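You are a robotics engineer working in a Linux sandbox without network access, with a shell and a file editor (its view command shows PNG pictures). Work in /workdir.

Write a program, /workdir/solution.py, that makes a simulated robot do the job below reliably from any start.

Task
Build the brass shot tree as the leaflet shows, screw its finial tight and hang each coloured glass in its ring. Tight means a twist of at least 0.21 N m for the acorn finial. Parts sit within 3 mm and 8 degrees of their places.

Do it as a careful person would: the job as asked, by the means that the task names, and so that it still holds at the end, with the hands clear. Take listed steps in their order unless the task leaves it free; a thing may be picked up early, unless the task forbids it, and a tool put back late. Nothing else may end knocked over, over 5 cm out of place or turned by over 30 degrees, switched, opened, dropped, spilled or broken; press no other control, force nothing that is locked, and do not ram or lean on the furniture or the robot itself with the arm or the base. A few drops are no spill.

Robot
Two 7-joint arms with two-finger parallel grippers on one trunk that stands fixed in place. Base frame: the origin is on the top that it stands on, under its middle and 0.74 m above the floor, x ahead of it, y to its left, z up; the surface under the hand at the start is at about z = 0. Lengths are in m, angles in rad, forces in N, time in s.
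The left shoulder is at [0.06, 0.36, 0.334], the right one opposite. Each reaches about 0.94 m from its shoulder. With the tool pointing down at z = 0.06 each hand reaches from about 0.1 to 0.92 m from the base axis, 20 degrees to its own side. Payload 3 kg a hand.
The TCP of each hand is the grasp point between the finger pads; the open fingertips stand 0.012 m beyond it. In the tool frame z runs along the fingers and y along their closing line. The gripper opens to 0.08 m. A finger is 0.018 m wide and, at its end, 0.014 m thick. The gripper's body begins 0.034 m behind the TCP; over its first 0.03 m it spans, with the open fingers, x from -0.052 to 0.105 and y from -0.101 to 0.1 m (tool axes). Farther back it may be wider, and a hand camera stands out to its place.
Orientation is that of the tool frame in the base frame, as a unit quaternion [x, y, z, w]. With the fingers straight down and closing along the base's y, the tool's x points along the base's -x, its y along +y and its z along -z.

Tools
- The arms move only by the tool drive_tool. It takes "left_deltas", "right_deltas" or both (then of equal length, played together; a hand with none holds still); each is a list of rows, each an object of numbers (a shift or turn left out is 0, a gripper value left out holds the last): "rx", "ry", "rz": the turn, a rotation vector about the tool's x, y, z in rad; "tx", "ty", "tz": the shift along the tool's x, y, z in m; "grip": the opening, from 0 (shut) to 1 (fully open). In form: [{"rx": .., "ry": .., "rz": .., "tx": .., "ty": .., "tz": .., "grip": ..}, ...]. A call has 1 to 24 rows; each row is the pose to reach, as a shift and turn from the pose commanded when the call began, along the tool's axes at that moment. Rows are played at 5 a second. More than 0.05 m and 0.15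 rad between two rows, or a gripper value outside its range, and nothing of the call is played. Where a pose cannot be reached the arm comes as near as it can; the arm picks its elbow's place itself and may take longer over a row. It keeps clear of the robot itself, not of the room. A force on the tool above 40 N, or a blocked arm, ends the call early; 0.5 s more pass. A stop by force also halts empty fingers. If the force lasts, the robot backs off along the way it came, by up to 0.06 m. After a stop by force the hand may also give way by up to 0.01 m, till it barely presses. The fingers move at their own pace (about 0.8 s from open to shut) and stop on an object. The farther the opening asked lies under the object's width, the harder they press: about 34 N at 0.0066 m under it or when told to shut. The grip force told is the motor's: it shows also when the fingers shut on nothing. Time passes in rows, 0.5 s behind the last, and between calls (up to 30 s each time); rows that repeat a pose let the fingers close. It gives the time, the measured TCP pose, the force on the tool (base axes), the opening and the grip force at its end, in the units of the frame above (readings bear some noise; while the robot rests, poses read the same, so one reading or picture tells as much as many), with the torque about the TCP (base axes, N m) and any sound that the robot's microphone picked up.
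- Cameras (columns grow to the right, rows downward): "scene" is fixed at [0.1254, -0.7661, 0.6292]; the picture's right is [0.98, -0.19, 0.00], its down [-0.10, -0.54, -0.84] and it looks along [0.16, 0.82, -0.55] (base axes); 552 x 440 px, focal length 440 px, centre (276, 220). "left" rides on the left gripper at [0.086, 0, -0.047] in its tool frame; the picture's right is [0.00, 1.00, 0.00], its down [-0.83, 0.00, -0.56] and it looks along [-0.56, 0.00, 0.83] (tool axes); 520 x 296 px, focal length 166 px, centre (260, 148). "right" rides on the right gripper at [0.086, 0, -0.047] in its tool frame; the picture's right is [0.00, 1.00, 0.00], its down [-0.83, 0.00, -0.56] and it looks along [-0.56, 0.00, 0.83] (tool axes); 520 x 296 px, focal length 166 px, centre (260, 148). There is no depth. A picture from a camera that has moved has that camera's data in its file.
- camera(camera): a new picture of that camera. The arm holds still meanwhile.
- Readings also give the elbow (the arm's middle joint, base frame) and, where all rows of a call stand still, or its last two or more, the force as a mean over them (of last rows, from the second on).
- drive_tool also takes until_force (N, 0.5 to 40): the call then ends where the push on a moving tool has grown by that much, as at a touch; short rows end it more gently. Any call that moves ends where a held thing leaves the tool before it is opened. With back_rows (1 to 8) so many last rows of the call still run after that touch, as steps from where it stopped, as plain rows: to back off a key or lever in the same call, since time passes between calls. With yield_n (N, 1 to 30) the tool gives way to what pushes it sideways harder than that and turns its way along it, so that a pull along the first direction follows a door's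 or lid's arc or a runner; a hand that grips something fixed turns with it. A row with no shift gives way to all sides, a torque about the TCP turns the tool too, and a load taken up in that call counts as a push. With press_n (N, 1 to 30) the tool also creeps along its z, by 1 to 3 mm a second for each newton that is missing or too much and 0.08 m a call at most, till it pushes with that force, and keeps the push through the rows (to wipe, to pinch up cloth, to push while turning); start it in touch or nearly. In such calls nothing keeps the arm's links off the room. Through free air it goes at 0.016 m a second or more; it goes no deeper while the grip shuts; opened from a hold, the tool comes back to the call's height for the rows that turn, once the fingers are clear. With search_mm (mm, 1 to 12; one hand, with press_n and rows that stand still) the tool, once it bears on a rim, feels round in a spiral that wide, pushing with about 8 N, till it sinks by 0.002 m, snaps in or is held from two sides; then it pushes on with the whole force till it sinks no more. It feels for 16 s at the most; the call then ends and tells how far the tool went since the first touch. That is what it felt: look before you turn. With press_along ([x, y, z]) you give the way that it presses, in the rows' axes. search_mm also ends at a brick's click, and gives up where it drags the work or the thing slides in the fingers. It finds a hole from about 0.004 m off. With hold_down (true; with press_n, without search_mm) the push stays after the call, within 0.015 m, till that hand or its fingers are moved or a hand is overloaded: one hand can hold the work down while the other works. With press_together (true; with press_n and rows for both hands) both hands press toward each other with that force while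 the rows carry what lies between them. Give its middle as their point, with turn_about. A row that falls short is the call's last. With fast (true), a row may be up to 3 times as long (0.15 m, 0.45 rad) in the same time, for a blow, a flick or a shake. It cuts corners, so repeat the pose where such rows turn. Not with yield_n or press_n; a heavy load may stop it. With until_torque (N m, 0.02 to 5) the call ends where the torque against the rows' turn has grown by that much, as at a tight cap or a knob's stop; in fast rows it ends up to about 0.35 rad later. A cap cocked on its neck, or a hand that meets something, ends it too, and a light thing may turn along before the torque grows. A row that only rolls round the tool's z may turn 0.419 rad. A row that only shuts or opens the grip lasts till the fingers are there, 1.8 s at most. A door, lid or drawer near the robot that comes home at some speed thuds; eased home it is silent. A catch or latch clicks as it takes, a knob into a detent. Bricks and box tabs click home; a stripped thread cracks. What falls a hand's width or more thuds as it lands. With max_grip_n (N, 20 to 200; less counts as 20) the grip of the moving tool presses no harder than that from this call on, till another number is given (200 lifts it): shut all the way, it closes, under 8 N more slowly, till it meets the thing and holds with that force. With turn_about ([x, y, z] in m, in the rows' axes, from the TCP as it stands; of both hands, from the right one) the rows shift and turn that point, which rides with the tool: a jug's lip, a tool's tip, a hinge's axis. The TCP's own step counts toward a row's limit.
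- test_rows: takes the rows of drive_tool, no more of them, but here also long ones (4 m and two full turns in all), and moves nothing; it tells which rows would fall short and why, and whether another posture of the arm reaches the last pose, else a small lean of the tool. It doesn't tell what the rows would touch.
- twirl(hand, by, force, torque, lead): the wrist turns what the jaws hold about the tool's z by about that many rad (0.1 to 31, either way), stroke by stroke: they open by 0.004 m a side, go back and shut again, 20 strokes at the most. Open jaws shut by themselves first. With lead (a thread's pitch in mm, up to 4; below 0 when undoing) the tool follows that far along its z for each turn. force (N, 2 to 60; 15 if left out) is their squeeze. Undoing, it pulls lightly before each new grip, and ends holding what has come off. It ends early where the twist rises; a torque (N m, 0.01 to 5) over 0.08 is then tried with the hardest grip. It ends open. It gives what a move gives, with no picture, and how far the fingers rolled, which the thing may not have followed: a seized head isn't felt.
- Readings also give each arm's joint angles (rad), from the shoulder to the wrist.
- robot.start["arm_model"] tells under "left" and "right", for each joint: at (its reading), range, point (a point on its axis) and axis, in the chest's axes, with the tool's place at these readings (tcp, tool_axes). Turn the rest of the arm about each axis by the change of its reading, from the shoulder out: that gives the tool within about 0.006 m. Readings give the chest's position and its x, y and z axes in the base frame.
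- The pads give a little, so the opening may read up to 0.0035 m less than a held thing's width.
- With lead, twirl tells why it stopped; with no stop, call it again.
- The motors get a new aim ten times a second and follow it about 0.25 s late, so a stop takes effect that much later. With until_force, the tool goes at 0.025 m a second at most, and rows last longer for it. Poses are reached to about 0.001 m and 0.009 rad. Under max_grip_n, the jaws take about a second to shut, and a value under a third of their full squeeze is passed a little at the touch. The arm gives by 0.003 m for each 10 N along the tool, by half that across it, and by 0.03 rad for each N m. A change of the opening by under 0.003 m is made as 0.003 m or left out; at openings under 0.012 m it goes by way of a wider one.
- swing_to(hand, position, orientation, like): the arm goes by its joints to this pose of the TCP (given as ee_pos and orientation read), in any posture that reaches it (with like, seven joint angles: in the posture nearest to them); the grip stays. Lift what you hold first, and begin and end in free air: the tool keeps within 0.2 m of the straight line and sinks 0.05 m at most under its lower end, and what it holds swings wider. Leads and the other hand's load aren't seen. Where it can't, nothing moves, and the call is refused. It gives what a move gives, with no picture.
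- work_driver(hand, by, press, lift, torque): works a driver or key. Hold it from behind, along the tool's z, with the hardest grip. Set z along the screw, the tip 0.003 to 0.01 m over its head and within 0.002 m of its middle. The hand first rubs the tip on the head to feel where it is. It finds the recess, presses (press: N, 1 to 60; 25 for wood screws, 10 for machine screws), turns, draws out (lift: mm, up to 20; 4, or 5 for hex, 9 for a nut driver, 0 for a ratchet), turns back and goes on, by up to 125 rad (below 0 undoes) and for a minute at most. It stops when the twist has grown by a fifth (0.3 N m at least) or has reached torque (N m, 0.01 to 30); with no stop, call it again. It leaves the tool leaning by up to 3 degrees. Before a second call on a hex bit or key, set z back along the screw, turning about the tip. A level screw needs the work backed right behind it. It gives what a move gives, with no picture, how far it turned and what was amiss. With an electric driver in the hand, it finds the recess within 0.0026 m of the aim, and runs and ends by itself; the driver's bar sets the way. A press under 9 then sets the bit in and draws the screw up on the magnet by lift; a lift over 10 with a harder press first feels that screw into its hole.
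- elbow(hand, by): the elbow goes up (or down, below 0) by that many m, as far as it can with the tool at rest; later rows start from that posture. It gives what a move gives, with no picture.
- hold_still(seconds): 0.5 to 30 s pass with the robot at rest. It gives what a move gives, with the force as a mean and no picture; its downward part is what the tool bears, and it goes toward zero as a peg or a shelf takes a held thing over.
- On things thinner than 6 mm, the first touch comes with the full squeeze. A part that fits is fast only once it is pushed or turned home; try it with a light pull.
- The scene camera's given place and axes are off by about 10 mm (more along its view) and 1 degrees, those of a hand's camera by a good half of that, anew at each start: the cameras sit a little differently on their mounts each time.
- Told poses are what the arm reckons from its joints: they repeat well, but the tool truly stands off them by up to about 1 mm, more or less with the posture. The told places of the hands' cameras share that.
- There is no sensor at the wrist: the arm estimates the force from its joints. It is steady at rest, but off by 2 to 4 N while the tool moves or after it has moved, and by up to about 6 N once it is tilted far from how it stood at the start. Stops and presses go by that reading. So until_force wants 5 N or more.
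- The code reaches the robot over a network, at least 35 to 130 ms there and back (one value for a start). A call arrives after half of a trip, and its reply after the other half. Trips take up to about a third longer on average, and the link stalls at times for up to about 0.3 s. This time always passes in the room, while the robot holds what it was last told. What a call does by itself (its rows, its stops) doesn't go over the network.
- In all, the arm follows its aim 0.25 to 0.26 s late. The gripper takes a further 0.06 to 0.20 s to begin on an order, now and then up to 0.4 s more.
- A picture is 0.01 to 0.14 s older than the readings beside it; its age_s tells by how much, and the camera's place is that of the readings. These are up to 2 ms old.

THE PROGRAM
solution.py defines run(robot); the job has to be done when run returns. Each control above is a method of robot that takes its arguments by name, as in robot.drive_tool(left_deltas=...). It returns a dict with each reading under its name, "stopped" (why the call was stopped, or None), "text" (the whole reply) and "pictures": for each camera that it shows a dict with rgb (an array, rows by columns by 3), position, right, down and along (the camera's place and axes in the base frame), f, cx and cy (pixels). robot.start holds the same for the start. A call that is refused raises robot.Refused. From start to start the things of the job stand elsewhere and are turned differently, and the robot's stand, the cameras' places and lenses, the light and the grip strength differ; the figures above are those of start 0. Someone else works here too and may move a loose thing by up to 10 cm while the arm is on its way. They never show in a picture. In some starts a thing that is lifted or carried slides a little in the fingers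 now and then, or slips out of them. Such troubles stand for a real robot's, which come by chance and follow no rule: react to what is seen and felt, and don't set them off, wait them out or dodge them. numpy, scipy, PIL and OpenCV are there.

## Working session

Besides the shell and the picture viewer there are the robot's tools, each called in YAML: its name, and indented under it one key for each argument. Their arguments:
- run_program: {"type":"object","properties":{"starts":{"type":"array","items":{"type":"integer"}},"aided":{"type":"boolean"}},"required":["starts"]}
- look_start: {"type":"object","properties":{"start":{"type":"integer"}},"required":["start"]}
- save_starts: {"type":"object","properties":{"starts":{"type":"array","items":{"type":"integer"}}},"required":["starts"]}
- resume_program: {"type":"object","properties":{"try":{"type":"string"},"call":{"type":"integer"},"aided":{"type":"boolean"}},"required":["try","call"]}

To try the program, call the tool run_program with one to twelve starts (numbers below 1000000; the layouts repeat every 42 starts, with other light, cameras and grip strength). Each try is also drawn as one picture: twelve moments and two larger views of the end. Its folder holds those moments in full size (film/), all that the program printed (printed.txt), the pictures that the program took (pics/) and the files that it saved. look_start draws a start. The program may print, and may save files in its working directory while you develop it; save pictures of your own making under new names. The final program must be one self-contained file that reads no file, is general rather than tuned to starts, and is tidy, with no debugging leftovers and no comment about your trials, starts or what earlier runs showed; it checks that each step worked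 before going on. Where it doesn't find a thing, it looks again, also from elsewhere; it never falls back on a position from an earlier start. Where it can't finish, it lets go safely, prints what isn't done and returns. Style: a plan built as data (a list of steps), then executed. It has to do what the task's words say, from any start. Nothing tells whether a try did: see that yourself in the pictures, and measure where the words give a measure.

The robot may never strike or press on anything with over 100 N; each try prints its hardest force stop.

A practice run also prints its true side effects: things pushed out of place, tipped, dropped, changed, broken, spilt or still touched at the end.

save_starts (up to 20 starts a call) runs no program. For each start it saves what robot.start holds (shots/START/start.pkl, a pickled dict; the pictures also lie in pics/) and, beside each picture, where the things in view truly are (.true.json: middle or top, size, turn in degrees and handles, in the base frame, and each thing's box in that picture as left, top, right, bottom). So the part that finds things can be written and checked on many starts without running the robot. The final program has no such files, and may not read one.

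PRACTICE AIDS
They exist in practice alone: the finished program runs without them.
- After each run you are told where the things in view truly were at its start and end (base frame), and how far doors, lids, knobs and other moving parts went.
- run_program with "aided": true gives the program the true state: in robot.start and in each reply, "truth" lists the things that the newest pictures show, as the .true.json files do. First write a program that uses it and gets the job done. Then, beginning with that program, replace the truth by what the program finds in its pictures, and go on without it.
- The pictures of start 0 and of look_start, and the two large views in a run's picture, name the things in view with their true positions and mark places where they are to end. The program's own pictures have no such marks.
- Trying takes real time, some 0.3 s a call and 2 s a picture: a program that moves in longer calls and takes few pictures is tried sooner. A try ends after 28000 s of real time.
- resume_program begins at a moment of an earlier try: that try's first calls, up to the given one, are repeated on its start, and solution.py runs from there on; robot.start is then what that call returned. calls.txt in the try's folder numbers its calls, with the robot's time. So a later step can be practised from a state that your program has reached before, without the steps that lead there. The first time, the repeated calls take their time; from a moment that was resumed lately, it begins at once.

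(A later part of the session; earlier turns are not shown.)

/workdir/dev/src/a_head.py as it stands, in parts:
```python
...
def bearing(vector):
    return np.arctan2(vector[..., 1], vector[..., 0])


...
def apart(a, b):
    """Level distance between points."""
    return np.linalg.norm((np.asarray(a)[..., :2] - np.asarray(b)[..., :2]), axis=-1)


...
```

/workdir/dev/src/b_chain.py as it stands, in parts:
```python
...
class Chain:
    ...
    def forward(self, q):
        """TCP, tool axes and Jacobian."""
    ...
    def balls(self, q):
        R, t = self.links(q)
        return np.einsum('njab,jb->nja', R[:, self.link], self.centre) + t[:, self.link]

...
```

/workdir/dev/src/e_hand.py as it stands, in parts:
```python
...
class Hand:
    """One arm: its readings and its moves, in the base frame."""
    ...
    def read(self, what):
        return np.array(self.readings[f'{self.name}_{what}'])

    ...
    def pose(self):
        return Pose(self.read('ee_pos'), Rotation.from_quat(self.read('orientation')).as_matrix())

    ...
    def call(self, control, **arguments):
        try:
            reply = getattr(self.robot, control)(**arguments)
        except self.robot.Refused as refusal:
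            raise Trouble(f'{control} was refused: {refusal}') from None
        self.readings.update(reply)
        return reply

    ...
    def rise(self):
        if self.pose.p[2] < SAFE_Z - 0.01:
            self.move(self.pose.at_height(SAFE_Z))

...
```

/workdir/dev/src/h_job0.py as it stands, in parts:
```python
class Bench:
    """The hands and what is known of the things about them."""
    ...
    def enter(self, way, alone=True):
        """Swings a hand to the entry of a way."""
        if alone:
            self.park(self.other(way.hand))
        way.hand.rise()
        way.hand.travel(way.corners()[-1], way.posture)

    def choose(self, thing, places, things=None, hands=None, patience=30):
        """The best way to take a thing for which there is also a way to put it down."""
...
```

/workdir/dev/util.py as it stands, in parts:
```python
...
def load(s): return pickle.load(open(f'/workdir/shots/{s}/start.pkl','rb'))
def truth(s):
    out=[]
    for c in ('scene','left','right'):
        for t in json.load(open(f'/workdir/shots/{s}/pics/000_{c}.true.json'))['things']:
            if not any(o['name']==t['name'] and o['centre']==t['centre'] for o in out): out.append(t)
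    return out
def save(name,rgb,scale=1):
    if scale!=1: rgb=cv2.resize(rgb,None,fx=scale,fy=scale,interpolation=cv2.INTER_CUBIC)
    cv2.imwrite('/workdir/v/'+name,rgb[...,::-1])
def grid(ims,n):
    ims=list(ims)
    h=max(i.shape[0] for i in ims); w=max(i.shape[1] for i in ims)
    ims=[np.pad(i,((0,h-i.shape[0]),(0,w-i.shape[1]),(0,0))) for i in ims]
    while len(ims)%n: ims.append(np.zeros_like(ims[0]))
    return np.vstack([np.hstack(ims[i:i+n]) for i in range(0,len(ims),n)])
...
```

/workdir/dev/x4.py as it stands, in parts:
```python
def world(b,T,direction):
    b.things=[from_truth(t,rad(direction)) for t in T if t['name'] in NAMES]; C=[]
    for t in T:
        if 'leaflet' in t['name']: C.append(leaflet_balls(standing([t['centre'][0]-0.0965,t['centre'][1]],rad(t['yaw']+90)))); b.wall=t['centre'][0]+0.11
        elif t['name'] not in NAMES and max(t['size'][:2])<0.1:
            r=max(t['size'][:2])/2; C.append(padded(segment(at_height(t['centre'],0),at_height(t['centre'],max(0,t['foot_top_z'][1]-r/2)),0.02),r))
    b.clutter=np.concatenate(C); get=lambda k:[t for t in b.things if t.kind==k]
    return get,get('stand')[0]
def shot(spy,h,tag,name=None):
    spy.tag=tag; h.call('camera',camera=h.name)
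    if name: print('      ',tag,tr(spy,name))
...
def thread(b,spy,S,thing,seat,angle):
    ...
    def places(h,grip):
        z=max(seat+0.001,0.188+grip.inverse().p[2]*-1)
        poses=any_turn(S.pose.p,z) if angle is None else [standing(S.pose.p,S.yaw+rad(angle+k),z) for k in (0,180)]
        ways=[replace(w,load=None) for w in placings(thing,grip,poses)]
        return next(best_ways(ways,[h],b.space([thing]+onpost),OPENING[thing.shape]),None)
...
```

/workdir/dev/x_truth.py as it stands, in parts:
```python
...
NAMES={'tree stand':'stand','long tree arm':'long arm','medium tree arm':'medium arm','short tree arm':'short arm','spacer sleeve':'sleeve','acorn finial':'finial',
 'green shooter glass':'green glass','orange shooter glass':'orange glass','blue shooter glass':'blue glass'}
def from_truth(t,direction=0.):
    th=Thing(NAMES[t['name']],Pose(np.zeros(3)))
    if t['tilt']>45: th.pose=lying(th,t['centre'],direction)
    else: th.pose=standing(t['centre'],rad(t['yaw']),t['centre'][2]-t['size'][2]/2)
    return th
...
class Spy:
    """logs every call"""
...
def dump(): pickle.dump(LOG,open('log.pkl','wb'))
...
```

```bash
cd /workdir/dev; cat src/g_grasp.py src/h_job0.py x_truth.py x4.py mk.sh util.py show.py
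```

```text
# ---------------------------------------------------------- grasps and places

OPENING = {'hub': 0.046, 'sleeve': 0.038, 'glass': 0.066, 'finial': 0.046}
TILTS = rad([0, -12, 12, -24, 24, -36, 36, -48, -62])
YAWS = rad(np.arange(0, 360, 15))


def tip_depth(tilt):
    """How far the fingertips reach under the TCP."""
    return 0.012 * abs(np.cos(tilt)) + 0.009 * abs(np.sin(tilt))


def exits(goal, cost, **more):
    """Straight up, or first away to the side on which the hand leans."""
    ways = [Way(goal, cost, **more)]
    lean = -at_height(goal.R[:, 2], 0.)
    if np.linalg.norm(lean) > 0.3:
        ways.append(Way(goal, cost + 8, (0.022 * UP, 0.022 * UP + 0.08 * unit(lean)), **more))
    return ways


def grasps(thing):
    """Ways to take a thing; the closing line stays level and square to its axis."""
    ways = []
    if thing.upright:
        for tilt, yaw in product(TILTS, YAWS):
            cost, z = 8 * tilt ** 2, {'sleeve': 0.043, 'glass': 0.049, 'finial': 0.015}.get(thing.shape)
            if thing.kind in REACH:
                astride = abs(wrap(yaw, np.pi)) < rad(35)
                cost, z = 2 * cost + 2 * (not astride), tip_depth(tilt) + (0.003 if astride else 0.0065)
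            goal = Pose(thing.pose.p + z * UP, tool_axes(thing.yaw * (thing.kind in REACH) + yaw, tilt))
            ways += exits(goal, cost, note=tilt)
        return ways
    along = {'sleeve': 0.034, 'glass': 0.046, 'finial': 0.009}[thing.shape]
    point = thing.pose.p + along * thing.pose.R[:, 2]
    for tilt, flip in product(rad(np.arange(-48, 30, 6)), (0, np.pi)):
        goal = Pose(at_height(point, max(point[2], tip_depth(tilt) + 0.0025)),
                    tool_axes(bearing(thing.pose.R[:, 2]) + flip, tilt))
        ways += exits(goal, 2 * tilt ** 2, note=(tilt, flip))
    return ways


def placings(thing, grip, poses, cost=0., **more):
    """Ways to bring a held thing to one of some poses."""
    load = grip.carry(thing.skin())
    return [Way(pose @ grip.inverse(), cost, load=load, note=pose, **more) for pose in poses]


def any_turn(point, z):
    return [standing(point, yaw, z) for yaw in YAWS]


class Bench:
    """The hands and what is known of the things about them."""

    def __init__(self, robot):
        readings = dict(robot.start)
        self.hands = [Hand(robot, name, readings) for name in HANDS]
        self.trunk = trunk_balls([hand.chain.shoulder for hand in self.hands])
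        self.things, self.clutter, self.wall = [], np.zeros((0, 4)), 0.7
        self.berths = {}
        for hand, side in zip(self.hands, (1, -1)):
            pose = Pose(hand.chain.shoulder + [0.2, 0.38 * side, 0.06], tool_axes(side * rad(40)))
            self.berths[hand] = reachable_ways([Way(pose)], hand, Space(self.trunk, self.wall))[0]

    def other(self, hand):
        return self.hands[hand is self.hands[0]]

    def space(self, without=(), things=None, parked=True):
        """Tells for a hand what it has to keep clear of."""
        balls = [thing.balls() for thing in (self.things if things is None else things) if thing not in without]

        def about(hand):
            extra = [] if parked else [self.other(hand).balls()]
            return Space(np.concatenate([self.trunk, self.clutter, *balls, *extra]), self.wall)
        return about

    def park(self, hand):
        berth = self.berths[hand]
        if np.linalg.norm(hand.pose.p - berth.corners()[-1].p) > 0.02:
            hand.rise()
            hand.travel(berth.corners()[-1], berth.posture)

    def enter(self, way, alone=True):
        """Swings a hand to the entry of a way."""
        if alone:
            self.park(self.other(way.hand))
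        way.hand.rise()
        way.hand.travel(way.corners()[-1], way.posture)

    def choose(self, thing, places, things=None, hands=None, patience=30):
        """The best way to take a thing for which there is also a way to put it down."""
        best, known = (np.inf, None, None), {}
        about = self.space([thing], things)
        for count, way in enumerate(best_ways(grasps(thing), hands or self.hands, about, OPENING[thing.shape])):
            if way.cost + 1 > best[0] or count > patience:
                break
            key = (way.hand, count if thing.kind in REACH else way.note)
            if key not in known:
                known[key] = places(way.hand, way.goal.inverse() @ thing.pose)
            if known[key] and way.cost + known[key].cost < best[0]:
                best = (way.cost + known[key].cost, way, known[key])
        return best

import pickle, time
NAMES={'tree stand':'stand','long tree arm':'long arm','medium tree arm':'medium arm','short tree arm':'short arm','spacer sleeve':'sleeve','acorn finial':'finial',
 'green shooter glass':'green glass','orange shooter glass':'orange glass','blue shooter glass':'blue glass'}
def from_truth(t,direction=0.):
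    th=Thing(NAMES[t['name']],Pose(np.zeros(3)))
    if t['tilt']>45: th.pose=lying(th,t['centre'],direction)
    else: th.pose=standing(t['centre'],rad(t['yaw']),t['centre'][2]-t['size'][2]/2)
    return th
LOG=[]
class Spy:
    """logs every call"""
    def __init__(s,robot,start=None):
        s.r=robot; s.Refused=robot.Refused; s.start=dict(start or {}); s.start.update(robot.start); s.state=dict(s.start); s.n=0; s.tag=''; s.quiet=False
    def __getattr__(s,name):
        def f(**k):
            rep=getattr(s.r,name)(**k); s.n+=1; s.state.update(rep)
            if name=='camera':
                LOG.append((s.tag,k['camera'],{a:b for a,b in s.state.items() if a not in('text',)})); s.state['pictures']=None
                if not s.quiet: print(f'    [{s.n}] pic {len(LOG)-1} {k["camera"]} {s.tag}')
            else:
                h=k.get('hand') or ('left' if 'left_deltas' in k else 'right')
                ex=[l for l in rep['text'].split('\n') if not l.startswith(('left_','right_','chest','clock','left joints','right joints'))]
                if name!='test_rows':
                    if not s.quiet or ex: print(f'    [{s.n}] {name[:5]} {h} {rep[h+"_ee_pos"]} F{rep[h+"_contact_force"]} g{rep[h+"_finger_gap"]} t{rep["clock"]}',*[e[:230] for e in ex])
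                elif 'short' in rep['text']: print(f'    [{s.n}] test',rep['text'][:200])
            return rep
        return f
def dump(): pickle.dump(LOG,open('log.pkl','wb'))
def tr(spy,name): return [(t['centre'],t['yaw'],t['tilt']) for t in spy.state['truth'] if name in t['name']]
def desc(w):
    R=w.goal.R; return f"{w.hand.name} p{np.round(w.goal.p,3)} yaw {np.degrees(bearing(R[:,1]))-90:.0f} tilt {np.degrees(np.arctan2(-R[2,0],-R[2,2])):.0f} cost {w.cost:.1f} out {len(w.out)} q{np.round(w.posture,1)}"

def world(b,T,direction):
    b.things=[from_truth(t,rad(direction)) for t in T if t['name'] in NAMES]; C=[]
    for t in T:
        if 'leaflet' in t['name']: C.append(leaflet_balls(standing([t['centre'][0]-0.0965,t['centre'][1]],rad(t['yaw']+90)))); b.wall=t['centre'][0]+0.11
        elif t['name'] not in NAMES and max(t['size'][:2])<0.1:
            r=max(t['size'][:2])/2; C.append(padded(segment(at_height(t['centre'],0),at_height(t['centre'],max(0,t['foot_top_z'][1]-r/2)),0.02),r))
    b.clutter=np.concatenate(C); get=lambda k:[t for t in b.things if t.kind==k]
    return get,get('stand')[0]
def shot(spy,h,tag,name=None):
    spy.tag=tag; h.call('camera',camera=h.name)
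    if name: print('      ',tag,tr(spy,name))
def pick(b,spy,thing,places):
    name=thing.kind.split()[0]
    for attempt in range(3):
        t=time.time(); c,way,put=b.choose(thing,places); print('choose',thing.kind,round(time.time()-t,2),'s\n  ',desc(way),'\n  ',desc(put))
        h=way.hand; h.jaws(OPENING[thing.shape]); b.enter(way); h.can_follow(way.corners()[-2::-1]); shot(spy,h,'entry '+thing.kind)
        h.move(*way.corners()[-2:0:-1],way.goal.shifted(0.06*UP)); shot(spy,h,'hover '+thing.kind)
        h.feel(way.goal,step=0.005); h.settle(way.goal); shot(spy,h,'at '+thing.kind)
        t=min([t for t in spy.state['truth'] if NAMES.get(t['name'])==thing.kind],key=lambda t:apart(t['centre'],thing.middle))
        if apart(t['centre'],thing.middle)>0.004: print('MOVED',t); thing.pose=from_truth(t,bearing(thing.pose.R[:,2])).pose; h.rise(); continue
        grip=h.pose.inverse()@thing.pose
        h.jaws(0); shot(spy,h,'held '+thing.kind); ok=h.drive(*way.corners()[1:]); shot(spy,h,'lifted '+thing.kind,name)
        if not ok:
            t=min([t for t in spy.state['truth'] if NAMES.get(t['name'])==thing.kind],key=lambda t:apart(t['centre'],thing.middle)); thing.pose=from_truth(t,bearing(thing.pose.R[:,2])).pose; h.rise(); continue
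        print('       expect',h.pose.carry(grip.carry(UP*thing.height/2)))
        return h,grip
def thread(b,spy,S,thing,seat,angle):
    name=thing.kind.split()[0]
    onpost=[t for t in b.things if apart(t.pose.p,S.pose.p)<0.01 and t.kind not in REACH]
    def places(h,grip):
        z=max(seat+0.001,0.188+grip.inverse().p[2]*-1)
        poses=any_turn(S.pose.p,z) if angle is None else [standing(S.pose.p,S.yaw+rad(angle+k),z) for k in (0,180)]
        ways=[replace(w,load=None) for w in placings(thing,grip,poses)]
        return next(best_ways(ways,[h],b.space([thing]+onpost),OPENING[thing.shape]),None)
    h,grip=pick(b,spy,thing,places)
    put=places(h,grip); b.enter(put); top=put.goal.shifted((0.228-put.note.p[2])*UP)
    h.move(top); h.settle(top); shot(spy,h,'above '+thing.kind,name)
    ok=h.feel(put.goal); shot(spy,h,'on '+thing.kind); h.jaws(OPENING[thing.shape]); h.rise(); shot(spy,h,'after '+thing.kind,name)
    thing.pose=put.note.at_height(seat); thing.placed=True
def main(spy):
    b=Bench(spy); get,S=world(b,pickle.load(open('/workdir/runs/017_start0/truth.pkl','rb')),-35)
    for thing,seat,a in ((get('long arm')[0],0.058,120),(get('sleeve')[0],0.076,None),(get('medium arm')[0],0.122,180),(get('sleeve')[1],0.14,None),(get('short arm')[0],0.186,240)):
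        thread(b,spy,S,thing,seat,a)
    print('MARK',spy.n); pickle.dump([(t.kind,t.pose.p,t.pose.R,t.placed) for t in b.things],open('things.pkl','wb'))
def run(robot):
    spy=Spy(robot,pickle.load(open('/workdir/shots/0/start.pkl','rb'))); spy.quiet=True
    try: main(spy)
    finally: dump()
#!/bin/bash
cd /workdir/dev; cat src/[a-e]_*.py src/g_grasp.py src/h_job0.py x_truth.py "$@" > ../solution.py
import pickle, json, numpy as np, cv2
def load(s): return pickle.load(open(f'/workdir/shots/{s}/start.pkl','rb'))
def truth(s):
    out=[]
    for c in ('scene','left','right'):
        for t in json.load(open(f'/workdir/shots/{s}/pics/000_{c}.true.json'))['things']:
            if not any(o['name']==t['name'] and o['centre']==t['centre'] for o in out): out.append(t)
    return out
def save(name,rgb,scale=1):
    if scale!=1: rgb=cv2.resize(rgb,None,fx=scale,fy=scale,interpolation=cv2.INTER_CUBIC)
    cv2.imwrite('/workdir/v/'+name,rgb[...,::-1])
def grid(ims,n):
    ims=list(ims)
    h=max(i.shape[0] for i in ims); w=max(i.shape[1] for i in ims)
    ims=[np.pad(i,((0,h-i.shape[0]),(0,w-i.shape[1]),(0,0))) for i in ims]
    while len(ims)%n: ims.append(np.zeros_like(ims[0]))
    return np.vstack([np.hstack(ims[i:i+n]) for i in range(0,len(ims),n)])
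from scipy.spatial.transform import Rotation as Rot
def camof(p,x=None):
    R=np.column_stack([p['right'],p['down'],p['along']]); U,_,V=np.linalg.svd(R); R=U@V; C=np.array(p['position'])
    if x is not None: x=np.array(x); C=C+R@x[:3]; R=R@Rot.from_rotvec(x[3:6]).as_matrix()
    return C,R
def proj(p,X,x=None):
    C,R=camof(p,x); q=(np.asarray(X)-C)@R
    return np.stack([p['cx']+p['f']*q[...,0]/q[...,2],p['cy']+p['f']*q[...,1]/q[...,2]],-1)
def rect(p,O,ex,ey,w,h,res,x=None,gridmm=5,gain=1.0):
    u=np.arange(w[0],w[1],res); v=np.arange(h[1],h[0],-res)
    X=np.array(O)+u[None,:,None]*np.array(ex)+v[:,None,None]*np.array(ey)
    q=(proj(p,X,x)-0.5).astype(np.float32)
    im=cv2.remap(p['rgb'],q[...,0],q[...,1],cv2.INTER_CUBIC); im=np.clip(im*gain,0,255).astype(np.uint8)
    if gridmm:
        ov=im.copy()
        for g in range(int(np.ceil(w[0]*1e3/gridmm)),int(w[1]*1e3/gridmm)+1):
            c=int(round((g*gridmm/1e3-w[0])/res)); cv2.line(ov,(c,0),(c,im.shape[0]),(0,255,255),1); cv2.putText(im,str(g*gridmm),(c-8,im.shape[0]-4),0,0.35,(255,255,255),1)
        for g in range(int(np.ceil(h[0]*1e3/gridmm)),int(h[1]*1e3/gridmm)+1):
            c=int(round((h[1]-g*gridmm/1e3)/res)); cv2.line(ov,(0,c),(im.shape[1],c),(0,255,255),1); cv2.putText(im,str(g*gridmm),(2,c+3),0,0.35,(255,255,255),1)
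        im=cv2.addWeighted(im,0.75,ov,0.25,0)
    return im
def side(p,O,w,h,res,x=None,**k):
    C,R=camof(p,x); d=np.array(O)-C; d[2]=0; d/=np.linalg.norm(d)
    return rect(p,O,[d[1],-d[0],0],[0,0,1],w,h,res,x,**k)
import sys
from util import *
run=sys.argv[1]; import glob
d=glob.glob(f'../runs/{run}*')[0]
L=pickle.load(open(d+'/log.pkl','rb'))
idx=eval(sys.argv[2]) if len(sys.argv)>2 else range(len(L))
n=int(sys.argv[3]) if len(sys.argv)>3 else 3
sc=float(sys.argv[4]) if len(sys.argv)>4 else 1
ims=[]
for i in idx:
    t,c,r=L[i]; p=r['pictures'][c] if 'pictures' in r else r; im=p['rgb'].copy()
    if c!='scene' and p['down'][2]>0: im=im[::-1,::-1].copy()
    cv2.putText(im,f'{i} {c} {t}',(4,14),0,0.45,(255,255,0),1); ims.append(im)
save('a.png',grid(ims,n),sc)
```

```bash
cd /workdir/dev; cat x3.py; cat ba0.py; python3 show.py 017_start7 "range(14)" 3 1
```

```text
SURVEY = {'right': [(0.42, -0.44, 0, -25), (0.52, -0.17, 30, -34), (0.38, 0.08, 70, -20), (0.22, -0.1, 130, -15)],
          'left': [(0.42, 0.46, 0, -25), (0.52, 0.2, -30, -34), (0.33, -0.2, -70, -20), (0.22, 0.14, -130, -15)]}
CAM=np.array([0.086,0,-0.047])
def survey(b,spy):
    T={}
    def shot(h,tag):
        spy.tag=tag; h.call('camera',camera=h.name)
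        for t in spy.state['truth']: T[(t['name'],tuple(t['centre']))]=t
    for h in b.hands: h.rise()
    for h in b.hands[::-1]:
        for x,y,yaw,tilt in SURVEY[h.name]:
            w=reachable_ways([Way(Pose(np.array([x,y,SAFE_Z-0.01]),tool_axes(rad(yaw),rad(tilt))))],h,Space(b.trunk,0.8))
            if not w: print('no',x,y); continue
            b.enter(w[0]); shot(h,'survey')
        S=from_truth([t for t in T.values() if t['name']=='tree stand'][0]); top=S.pose.p
        sp=lambda h: Space(np.concatenate([b.trunk,S.balls(),leaflet_balls(standing([min([t['centre'][0] for t in T.values() if 'tree leaflet' in t['name']]+[0.66])-0.0965,0]),1.0)]),0.8)
        a0=bearing(top-h.chain.shoulder)
        for d,tag in ((-80,'top'),(0,'post'),(80,'top')):
            ways=[]
            for e in range(-40,41,20):
                R=tool_axes(a0+rad(d+e),rad(-8 if tag=='top' else 0))
                ways.append(Way(Pose(at_height(top,0.283)-R@CAM if tag=='top' else at_height(top,0.245),R),abs(e)/20))
            w=next(best_ways(ways,[h],sp,0.08),None)
            if not w: print('no',d); continue
            b.enter(w); h.move(w.goal); shot(h,tag)
    pickle.dump(list(T.values()),open('truth.pkl','wb'))
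    return list(T.values())
def run(robot):
    spy=Spy(robot); spy.quiet=True
    try: b=Bench(spy); survey(b,spy); b.park(b.hands[0]); print('calls',spy.n,spy.state['clock'])
    finally: dump()
from util import *
from scipy.spatial.transform import Rotation as Rot
from scipy.optimize import least_squares
import time
def told(p):
    R=np.column_stack([p['right'],p['down'],p['along']]); U,_,V=np.linalg.svd(R); return np.array(p['position']),U@V
def feats(p):
    g=cv2.cvtColor(p['rgb'],cv2.COLOR_RGB2GRAY); g=cv2.resize(g,None,fx=2,fy=2,interpolation=cv2.INTER_CUBIC)
    m=np.full(g.shape,255,np.uint8); m[400:,140:900]=0
    k,d=cv2.SIFT_create(1500,contrastThreshold=0.02,enable_precise_upscale=True).detectAndCompute(g,m)
    d=np.sqrt(d/d.sum(1,keepdims=True))
    return (np.array([q.pt for q in k])+0.5)/2,d
def calib(P,off=0.0,verbose=True,freef=False):
    F=[feats(p) for p in P]; T=[told(p) for p in P]
    M=[]
    for i in range(len(P)):
        for j in range(i):
            S=F[i][1]@F[j][1].T; a=S.argmax(1); b=S.argmax(0); ss=np.sort(S,1)
            ok=(b[a]==np.arange(len(a)))&(np.sqrt(2-2*ss[:,-1].clip(max=1))<0.8*np.sqrt(2-2*ss[:,-2].clip(max=1)))
            for k in np.where(ok)[0]: M.append((i,j,*F[i][0][k],*F[j][0][a[k]]))
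    M=np.array(M); I=M[:,0].astype(int); J=M[:,1].astype(int)
    C=np.array([t[0] for t in T]); R=np.array([t[1] for t in T]); f0=P[0]['f']
    def res(x,sel):
        f=f0+(x[6] if freef else 0)
        Cc=C+R@x[:3]; Rc=R@Rot.from_rotvec(x[3:6]).as_matrix()
        u=lambda q:np.column_stack([(q[:,0]-260+off)/f,(q[:,1]-148+off)/f,np.ones(len(q))])
        a=np.einsum('nij,nj->ni',Rc[I[sel]],u(M[sel,2:4])); b=np.einsum('nij,nj->ni',Rc[J[sel]],u(M[sel,4:6]))
        t=Cc[J[sel]]-Cc[I[sel]]
        e=np.einsum('ni,ni->n',t,np.cross(a,b))
        ga=np.einsum('nij,ni->nj',Rc[I[sel]],np.cross(b,t))[:,:2]; gb=np.einsum('nij,ni->nj',Rc[J[sel]],np.cross(t,a))[:,:2]
        return f*e/np.sqrt((ga**2).sum(1)+(gb**2).sum(1))
    x=np.zeros(7); al=np.ones(len(M),bool)
    for th in (8,3,1.2,0.8):
        sel=np.abs(res(x,al))<th
        r=least_squares(lambda x:np.r_[res(x,sel),x[:3]/0.02,x[3:6]/0.05,x[6]/10],x,loss='soft_l1',f_scale=th/4); x=r.x
    sd=np.sqrt(np.diag(np.linalg.inv(r.jac.T@r.jac)))*np.std(res(x,sel))
    if verbose: print(len(M),sel.sum(),'rms %.2f'%np.std(res(x,sel)),np.round(x[:3]*1e3,2),np.round(np.degrees(x[3:6]),2),np.round(x[6],2),'sd',np.round(sd[:3]*1e3,2),np.round(np.degrees(sd[3:6]),2))
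    return x
if __name__=='__main__':
    L=pickle.load(open('../runs/006_start3/log.pkl','rb'))
    P=[r['pictures'][c] for t,c,r in L if c=='right']
    L5=pickle.load(open('../runs/005_start3/log.pkl','rb'))
    P5=[r['pictures'][c] for t,c,r in L5 if c=='right']
    t=time.time()
    calib(P[:6]); print(time.time()-t); calib(P[:6],freef=True); calib(P[:13]); calib(P[:13],freef=True); calib(P[:13]+P5); calib(P[:13]+P5,freef=True);calib(P[:13]+P5,off=0.5,freef=True); calib(P[6:13]+P5)
    for t,c,r in L[:8]:
        p=r['pictures'][c]; C,R=told(p); Rt=Rot.from_quat(r['right_orientation']).as_matrix()
        print(np.round(Rt.T@(C-r['right_ee_pos']),4),np.round(Rot.from_matrix(Rt.T@R).as_euler('xyz',degrees=True),2))
```

View /workdir/v/a.png

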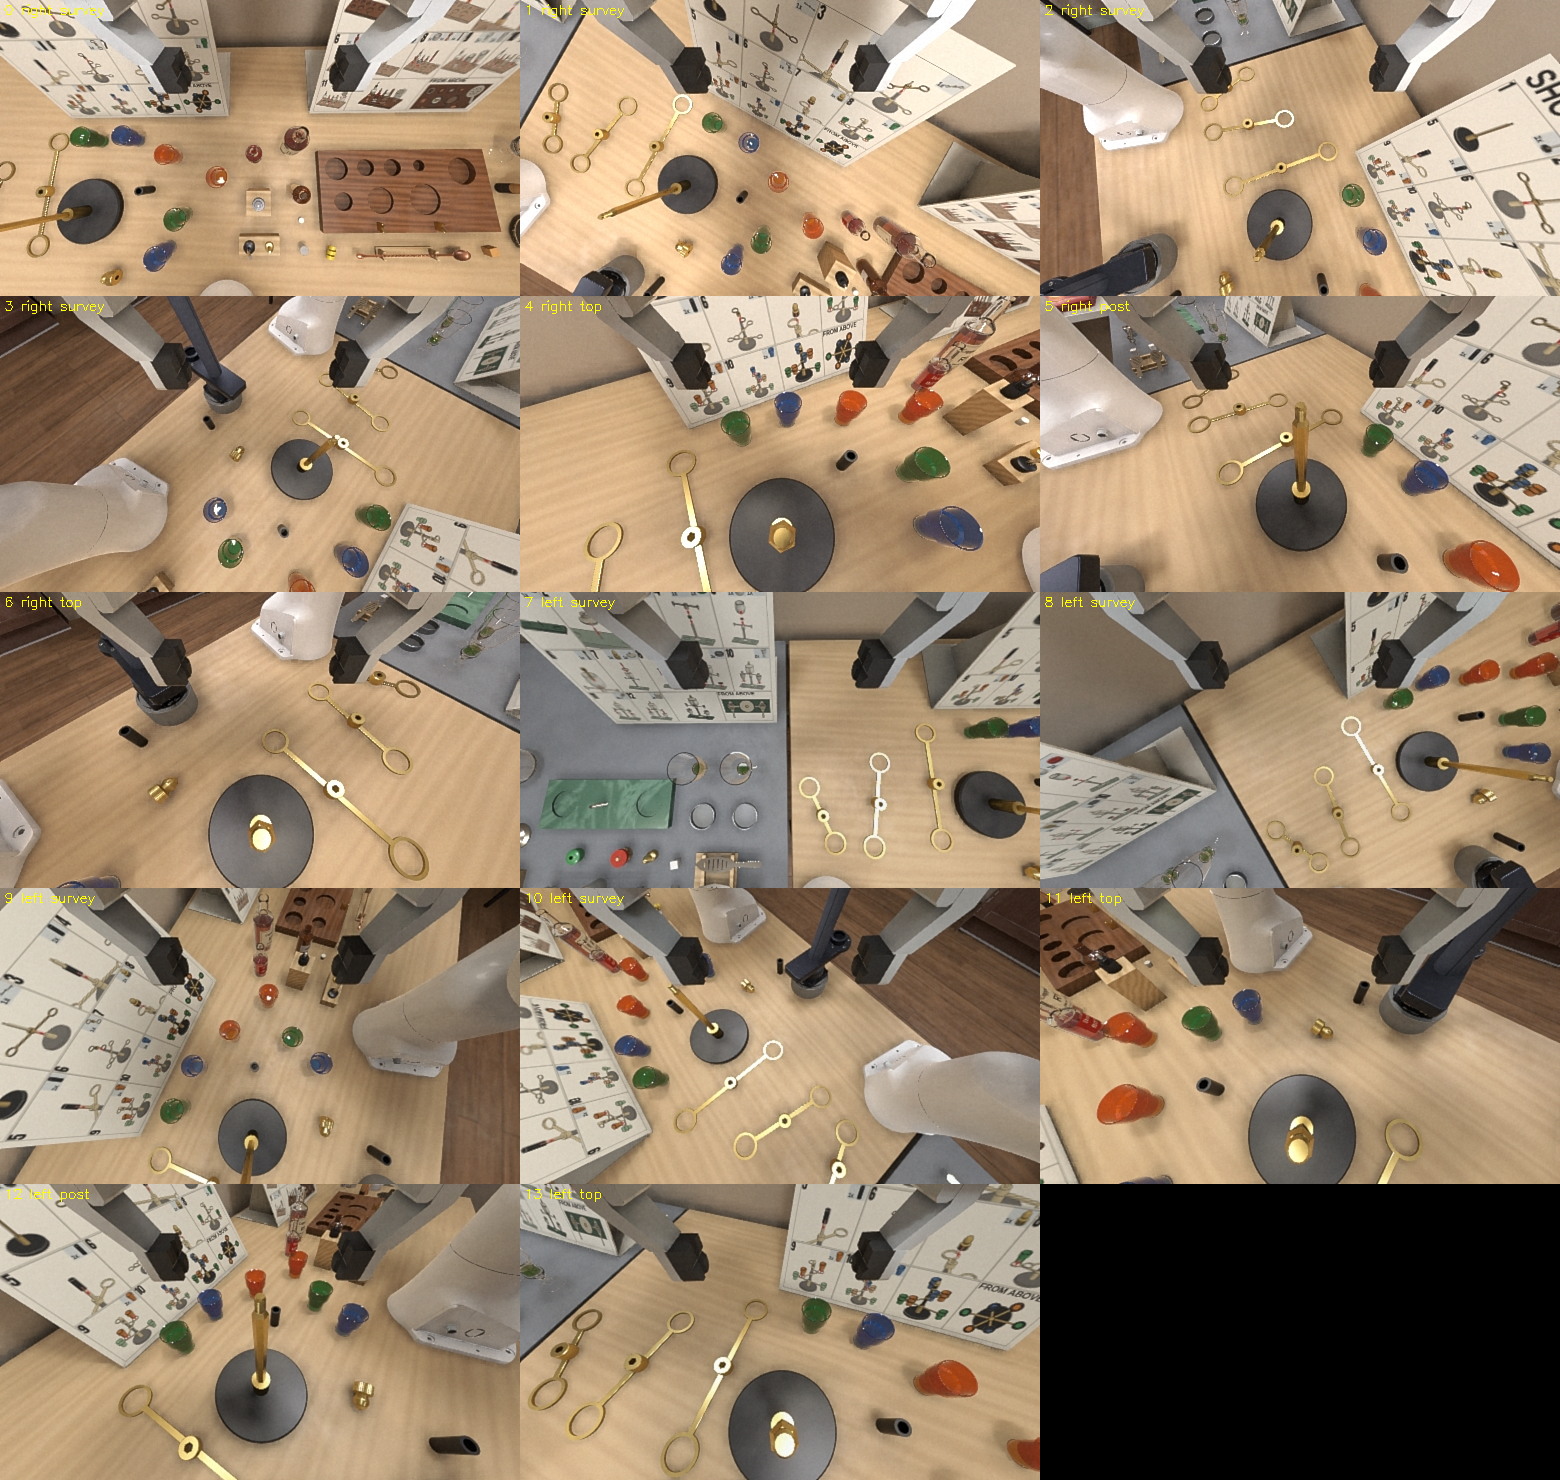

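```bash
cd /workdir/dev; cat > /tmp/q.py <<'E'
import pickle,numpy as np
from scipy.spatial.transform import Rotation as R
L=pickle.load(open('/workdir/runs/019_start0/log.pkl','rb'))
for i,(t,c,s) in enumerate(L):
    k=t.split()[1]
    tt=[(x['centre'],x['yaw'],x['tilt']) for x in s['truth'] if k in x['name']]
    M=R.from_quat(s[c+'_orientation']).as_matrix()
    print(i,t,c,s[c+'_ee_pos'],'yaw %.1f'%(np.degrees(np.arctan2(M[1,1],M[0,1]))-90),s[c+'_finger_gap'],tt if 'sleeve' not in k else '')
print([x for x in L[0][2]['truth'] if 'stand' in x['name']])
E
python3 /tmp/q.py
```

```text
0 entry long arm right [0.3184, 0.1711, 0.3498] yaw 33.9 0.046 [([0.319, 0.171, 0.009], 4.0, 0)]
1 hover long arm right [0.319, 0.1711, 0.0762] yaw 33.9 0.046 [([0.319, 0.171, 0.009], 4.0, 0)]
2 at long arm right [0.3182, 0.1713, 0.0171] yaw 33.9 0.046 [([0.319, 0.171, 0.009], 4.0, 0)]
3 held long arm right [0.3183, 0.1713, 0.0171] yaw 33.9 0.0278 [([0.319, 0.171, 0.009], 4.0, 0)]
4 lifted long arm right [0.3191, 0.1688, 0.3498] yaw 33.8 0.0278 [([0.319, 0.169, 0.342], 3.0, 0)]
5 above long arm right [0.2844, 0.044, 0.2451] yaw 62.0 0.0278 [([0.285, 0.044, 0.237], 32.0, 0)]
6 on long arm right [0.2847, 0.0435, 0.2076] yaw 61.9 0.0278 [([0.285, 0.044, 0.2], 32.0, 0)]
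7 after long arm right [0.2837, 0.0432, 0.3502] yaw 61.9 0.0458 [([0.285, 0.044, 0.067], 31.0, 0)]
8 entry sleeve left [0.2264, -0.2611, 0.3498] yaw -150.1 0.0378 
9 hover sleeve left [0.2279, -0.2625, 0.1034] yaw -150.0 0.0378 
10 at sleeve left [0.2273, -0.2607, 0.043] yaw -150.0 0.0378 
11 held sleeve left [0.2271, -0.2609, 0.0432] yaw -149.8 0.0193 
12 lifted sleeve left [0.2286, -0.2619, 0.3498] yaw -150.1 0.0193 
13 above sleeve left [0.2851, 0.0449, 0.2709] yaw -142.2 0.0193 
14 on sleeve left [0.2854, 0.044, 0.1877] yaw -142.4 0.0193 
15 after sleeve left [0.2863, 0.0446, 0.3506] yaw -142.2 0.0383 
16 entry medium arm right [0.3422, 0.2605, 0.35] yaw -214.0 0.0458 [([0.342, 0.261, 0.009], -4.0, 0)]
17 hover medium arm right [0.3423, 0.2608, 0.0748] yaw -214.0 0.0458 [([0.342, 0.261, 0.009], -4.0, 0)]
18 at medium arm right [0.3414, 0.261, 0.0151] yaw -214.0 0.0458 [([0.342, 0.261, 0.009], -4.0, 0)]
19 held medium arm right [0.3415, 0.2609, 0.015] yaw -214.0 0.0278 [([0.342, 0.261, 0.009], -4.0, 0)]
20 lifted medium arm right [0.342, 0.2618, 0.3508] yaw -214.0 0.0278 [([0.342, 0.261, 0.345], -4.0, 0)]
21 above medium arm right [0.2852, 0.0448, 0.2432] yaw 62.0 0.0 [([0.337, 0.235, 0.009], -15.0, 0)]
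22 on medium arm right [0.2851, 0.0449, 0.2286] yaw 62.0 0.0 [([0.337, 0.235, 0.009], -15.0, 0)]
23 after medium arm right [0.2848, 0.0449, 0.3494] yaw 62.0 0.0461 [([0.337, 0.235, 0.009], -15.0, 0)]
24 entry sleeve left [0.131, -0.1003, 0.3499] yaw -90.0 0.0383 
25 hover sleeve left [0.1306, -0.0991, 0.1031] yaw -90.0 0.0383 
26 at sleeve left [0.1312, -0.1001, 0.0433] yaw -89.8 0.0383 
27 held sleeve left [0.1312, -0.1001, 0.0434] yaw -89.8 0.0198 
28 lifted sleeve left [0.1308, -0.0988, 0.3498] yaw -89.8 0.0198 
29 above sleeve left [0.2853, 0.0442, 0.2713] yaw -66.9 0.0198 
30 on sleeve left [0.2851, 0.0441, 0.1878] yaw -67.2 0.0198 
31 after sleeve left [0.2849, 0.0451, 0.3505] yaw -67.2 0.0378 
32 entry short arm right [0.3187, 0.3661, 0.3498] yaw -221.0 0.0461 [([0.318, 0.366, 0.009], -11.0, 0)]
33 hover short arm right [0.318, 0.3651, 0.0766] yaw -221.0 0.0461 [([0.318, 0.366, 0.009], -11.0, 0)]
34 at short arm right [0.3178, 0.3669, 0.0161] yaw -221.0 0.0461 [([0.318, 0.366, 0.009], -11.0, 0)]
35 held short arm right [0.3177, 0.3661, 0.0163] yaw -221.1 0.0278 [([0.318, 0.366, 0.009], -11.0, 0)]
36 lifted short arm right [0.3165, 0.365, 0.3499] yaw -221.1 0.0278 [([0.317, 0.365, 0.343], -11.0, 1)]
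37 above short arm right [0.2854, 0.0447, 0.2446] yaw -238.1 0.0276 [([0.287, 0.043, 0.237], -53.0, 0)]
38 on short arm right [0.2844, 0.0455, 0.2148] yaw -238.1 0.0276 [([0.286, 0.044, 0.207], -53.0, 1)]
39 after short arm right [0.2844, 0.045, 0.3498] yaw -238.3 0.0456 [([0.286, 0.044, 0.207], -53.0, 2)]
[{'name': 'tree stand', 'centre': [0.285, 0.044, 0.108], 'size': [0.15, 0.15, 0.216], 'yaw': -88.0, 'tilt': 0, 'foot_top_z': [0.0, 0.216]}]
```

```bash
cd /workdir/dev; cat > /tmp/q.py <<'E'
import pickle,sys
exec(''.join(open(f'/workdir/dev/src/{f}').read() for f in ('a_head.py','b_chain.py','c_things.py','d_plan.py','e_hand.py','g_grasp.py')))
np.set_printoptions(precision=3,suppress=True,linewidth=160)
L=pickle.load(open('/workdir/runs/019_start0/log.pkl','rb'))
S=pickle.load(open('/workdir/shots/0/start.pkl','rb'))
a,b=dict(S),dict(S); a.update(L[36][2]); b.update(L[37][2])
r=Hand(None,'right',a); l=Hand(None,'left',a)
q0=np.array(a['right_joint angles']); q1=np.array(b['right_joint angles']); print(q0,q1, a['left_joint angles'],a['left_ee_pos'],b['left_joint angles'])
Q=np.linspace(q0,q1,8); p,R,_=r.chain.forward(Q); print(p)
print(l.balls()[:5])
E
python3 /tmp/q.py; grep -n "leant" -B6 -A3 ../runs/019_start0/printed.txt | cut -c1-260; ls ../runs/019_start0; sed -n 1,200p ../runs/019_start0/calls.txt | tail -32 | cut -c1-200
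```

```text
[ 0.756  0.901  0.866  0.922 -0.466  1.435 -1.03 ] [ 0.661 -0.171  0.36   2.524  0.387  0.723 -1.391] [-0.677, -0.433, -0.353, 2.3, -0.155, 1.257, -0.255] [0.2603, 0.7396, 0.404] [-0.677, -0.433, -0.353, 2.3, -0.155, 1.257, -0.255]
[[0.317 0.365 0.349]
 [0.275 0.352 0.351]
 [0.25  0.326 0.34 ]
 [0.241 0.287 0.322]
 [0.244 0.239 0.302]
 [0.256 0.182 0.282]
 [0.272 0.116 0.263]
 [0.285 0.044 0.244]]
[[ 0.008  0.319  0.477  0.065]
 [-0.044  0.277  0.621  0.065]
 [-0.052  0.373  0.645  0.062]
 [ 0.039  0.314  0.661  0.062]
 [ 0.039  0.429  0.708  0.064]]
32-       after sleeve [([0.285, 0.044, 0.099], -106.0, 0), ([0.286, 0.043, 0.145], 30.0, 0)]
33-choose short arm 0.21 s
34-   right p[0.318 0.366 0.017] yaw -221 tilt 12 cost 2.8 out 0 q[ 0.8  0.9  0.9  0.9 -0.5  1.4 -1. ] 
35-   right p[0.285 0.044 0.204] yaw -238 tilt 12 cost 0.7 out 0 q[ 0.7 -0.3  0.3  2.4  0.4  1.  -1.3]
36-       lifted short arm [([0.317, 0.365, 0.343], -11.0, 1)]
37-       expect [0.31679531 0.36410938 0.34280214]
38:    [113] swing right [0.2852, 0.0447, 0.3503] F[0.3, -0.7, -0.9] g0.0276 t215.2 the left upper arm leant on something, up to 5 N
39-       above short arm [([0.287, 0.043, 0.237], -53.0, 0)]
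40-    [118] drive right [0.2844, 0.0455, 0.2148] F[0.3, -0.2, 1.2] g0.0276 t221.5 stopped in row 12 (right hand): the force on the tool changed by as much as was asked; the commanded pose now lies on the row's line, as far along as the tool got
41-       after short arm [([0.286, 0.044, 0.207], -53.0, 2)]
calls.txt
film
film.png
log.pkl
pics
printed.txt
solution.py
things.pkl
135 181.3 s camera
136 186.7 s drive_tool
137 188.1 s drive_tool
138 188.3 s camera
139 189.3 s drive_tool
140 191.1 s drive_tool
141 191.2 s camera
142 192.2 s drive_tool
143 195.6 s swing_to
144 199.5 s swing_to
145 199.6 s test_rows
146 199.7 s camera
147 202.1 s drive_tool
148 202.2 s camera
149 205.3 s drive_tool
150 206.1 s drive_tool
151 207.0 s drive_tool
152 207.1 s camera
153 209.1 s drive_tool
154 209.2 s camera
155 211.8 s drive_tool
156 212.0 s camera
157 215.2 s swing_to
158 216.6 s drive_tool
159 217.5 s drive_tool
160 218.3 s drive_tool
161 218.4 s camera
162 221.5 s drive_tool
163 221.6 s camera
164 222.7 s drive_tool
165 224.2 s drive_tool
166 224.4 s camera
```

```bash
cd /workdir/dev; cat > /tmp/q.py <<'E'
import sys; sys.path.insert(0,'/workdir/dev')
from util import *
ims=[]
for s in range(42):
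    im=load(s)['pictures']['scene']['rgb']; im=cv2.resize(im[60:400,40:530],None,fx=0.5,fy=0.5,interpolation=cv2.INTER_AREA); cv2.putText(im,str(s),(3,14),0,0.5,(255,255,0),1); ims.append(im)
save('a.png',grid(ims,7))
E
python3 /tmp/q.py
```

```text
(no output)
```

View /workdir/v/a.png

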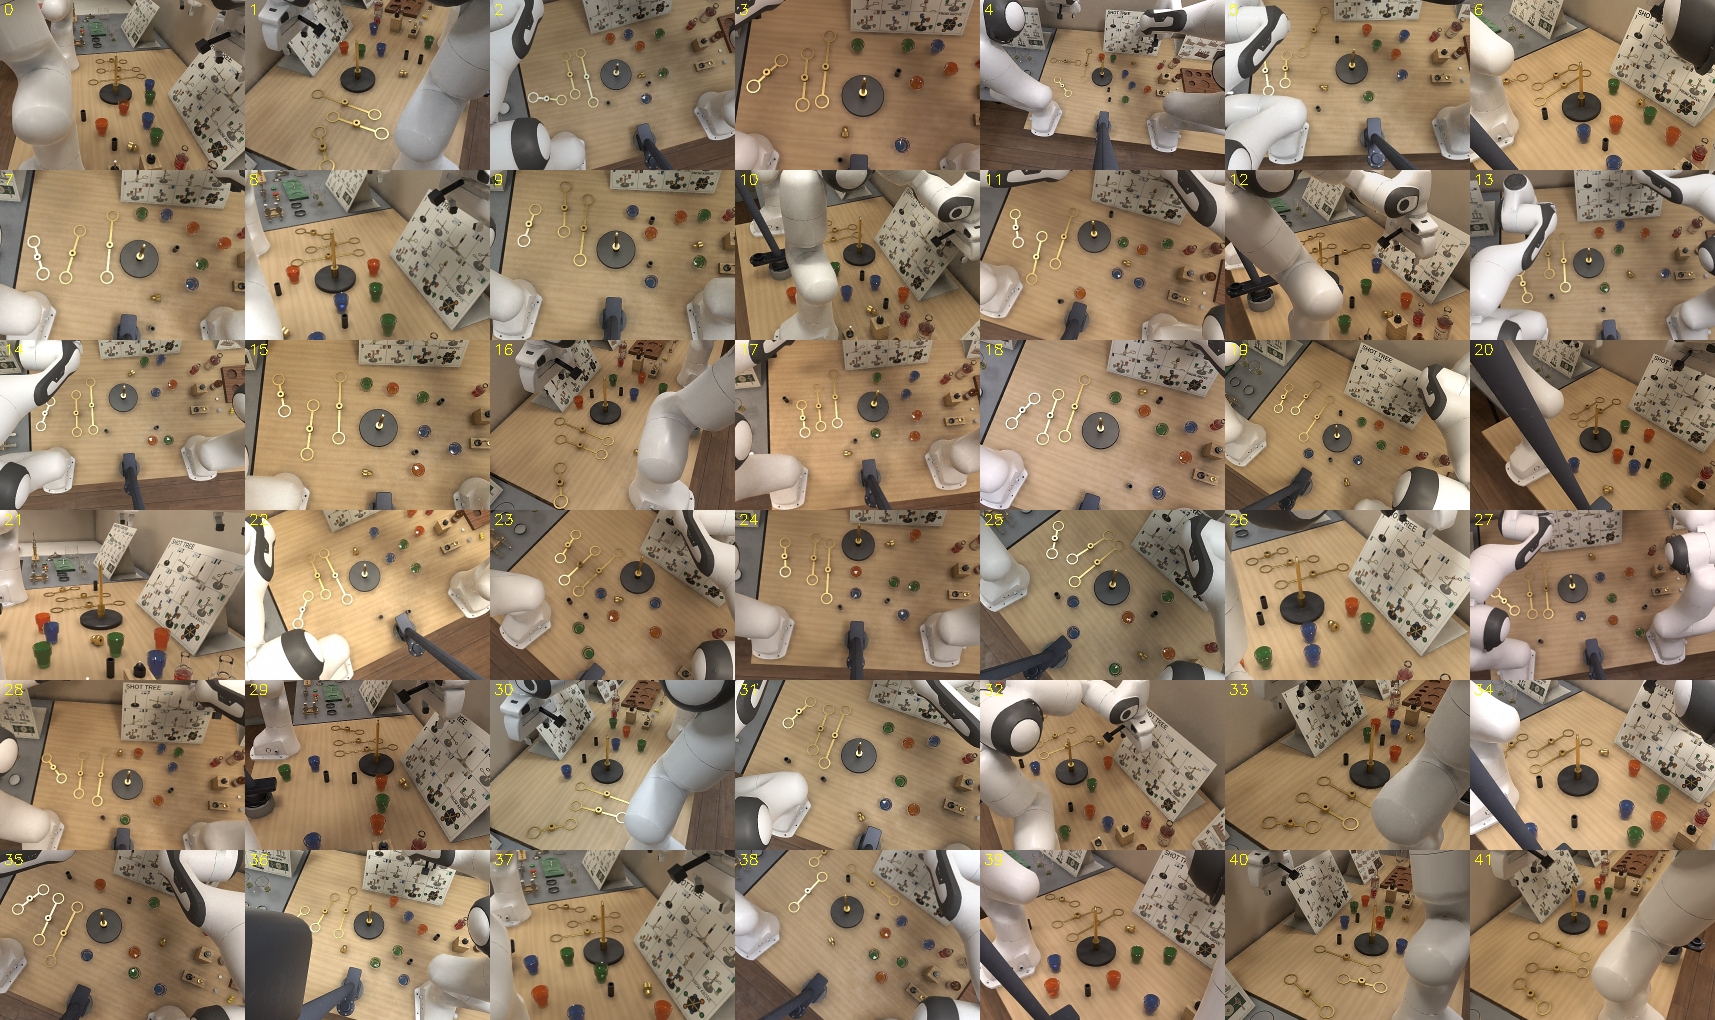

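```bash
cd /workdir/dev; python3 - <<'E'
s=open('x4.py').read()
head=s[:s.index('def main(spy)')]
head=head.replace("""    h,grip=pick(b,spy,thing,places)
    put=places(h,grip); b.enter(put); top""","""    while True:
        h,grip=pick(b,spy,thing,places)
        put=places(h,grip); b.enter(put)
        if h.gap>0.01: break
        refind(b,spy,h,thing)
    top""")
head=head.replace("def pick(","""def refind(b,spy,h,thing):
    h.rise(); spy.tag='lost'; h.call('camera',camera='scene'); T=list(spy.state['truth']); shot(spy,h,'lost'); T+=spy.state['truth']
    t=min([t for t in T if NAMES.get(t['name'])==thing.kind],key=lambda t:apart(t['centre'],thing.middle)); print('LOST',t); thing.pose=from_truth(t,bearing(thing.pose.R[:,2])).pose
def pick(""")
head=head.replace("t=time.time(); c,way,put=b.choose(thing,places);","t=time.time(); c,way,put=b.choose(thing,places,hands=[b.hands[0]] if thing.kind=='short arm' else None);")
open('x4h.py','w').write(head)
E
cat > x5.py <<'E'
def main(spy):
    b=Bench(spy); get,S=world(b,pickle.load(open('/workdir/runs/017_start0/truth.pkl','rb')),-35)
    for thing,seat,a in ((get('long arm')[0],0.058,120),(get('sleeve')[0],0.076,None),(get('medium arm')[0],0.122,180),(get('sleeve')[1],0.14,None),(get('short arm')[0],0.186,240)):
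        thread(b,spy,S,thing,seat,a)
    print('MARK',spy.n); pickle.dump([(t.kind,t.pose.p,t.pose.R,t.placed) for t in b.things],open('things.pkl','wb'))
def run(robot):
    spy=Spy(robot,pickle.load(open('/workdir/shots/0/start.pkl','rb'))); spy.quiet=True
    try: main(spy)
    finally: dump()
E
./mk.sh x4h.py x5.py
```

```text
(no output)
```

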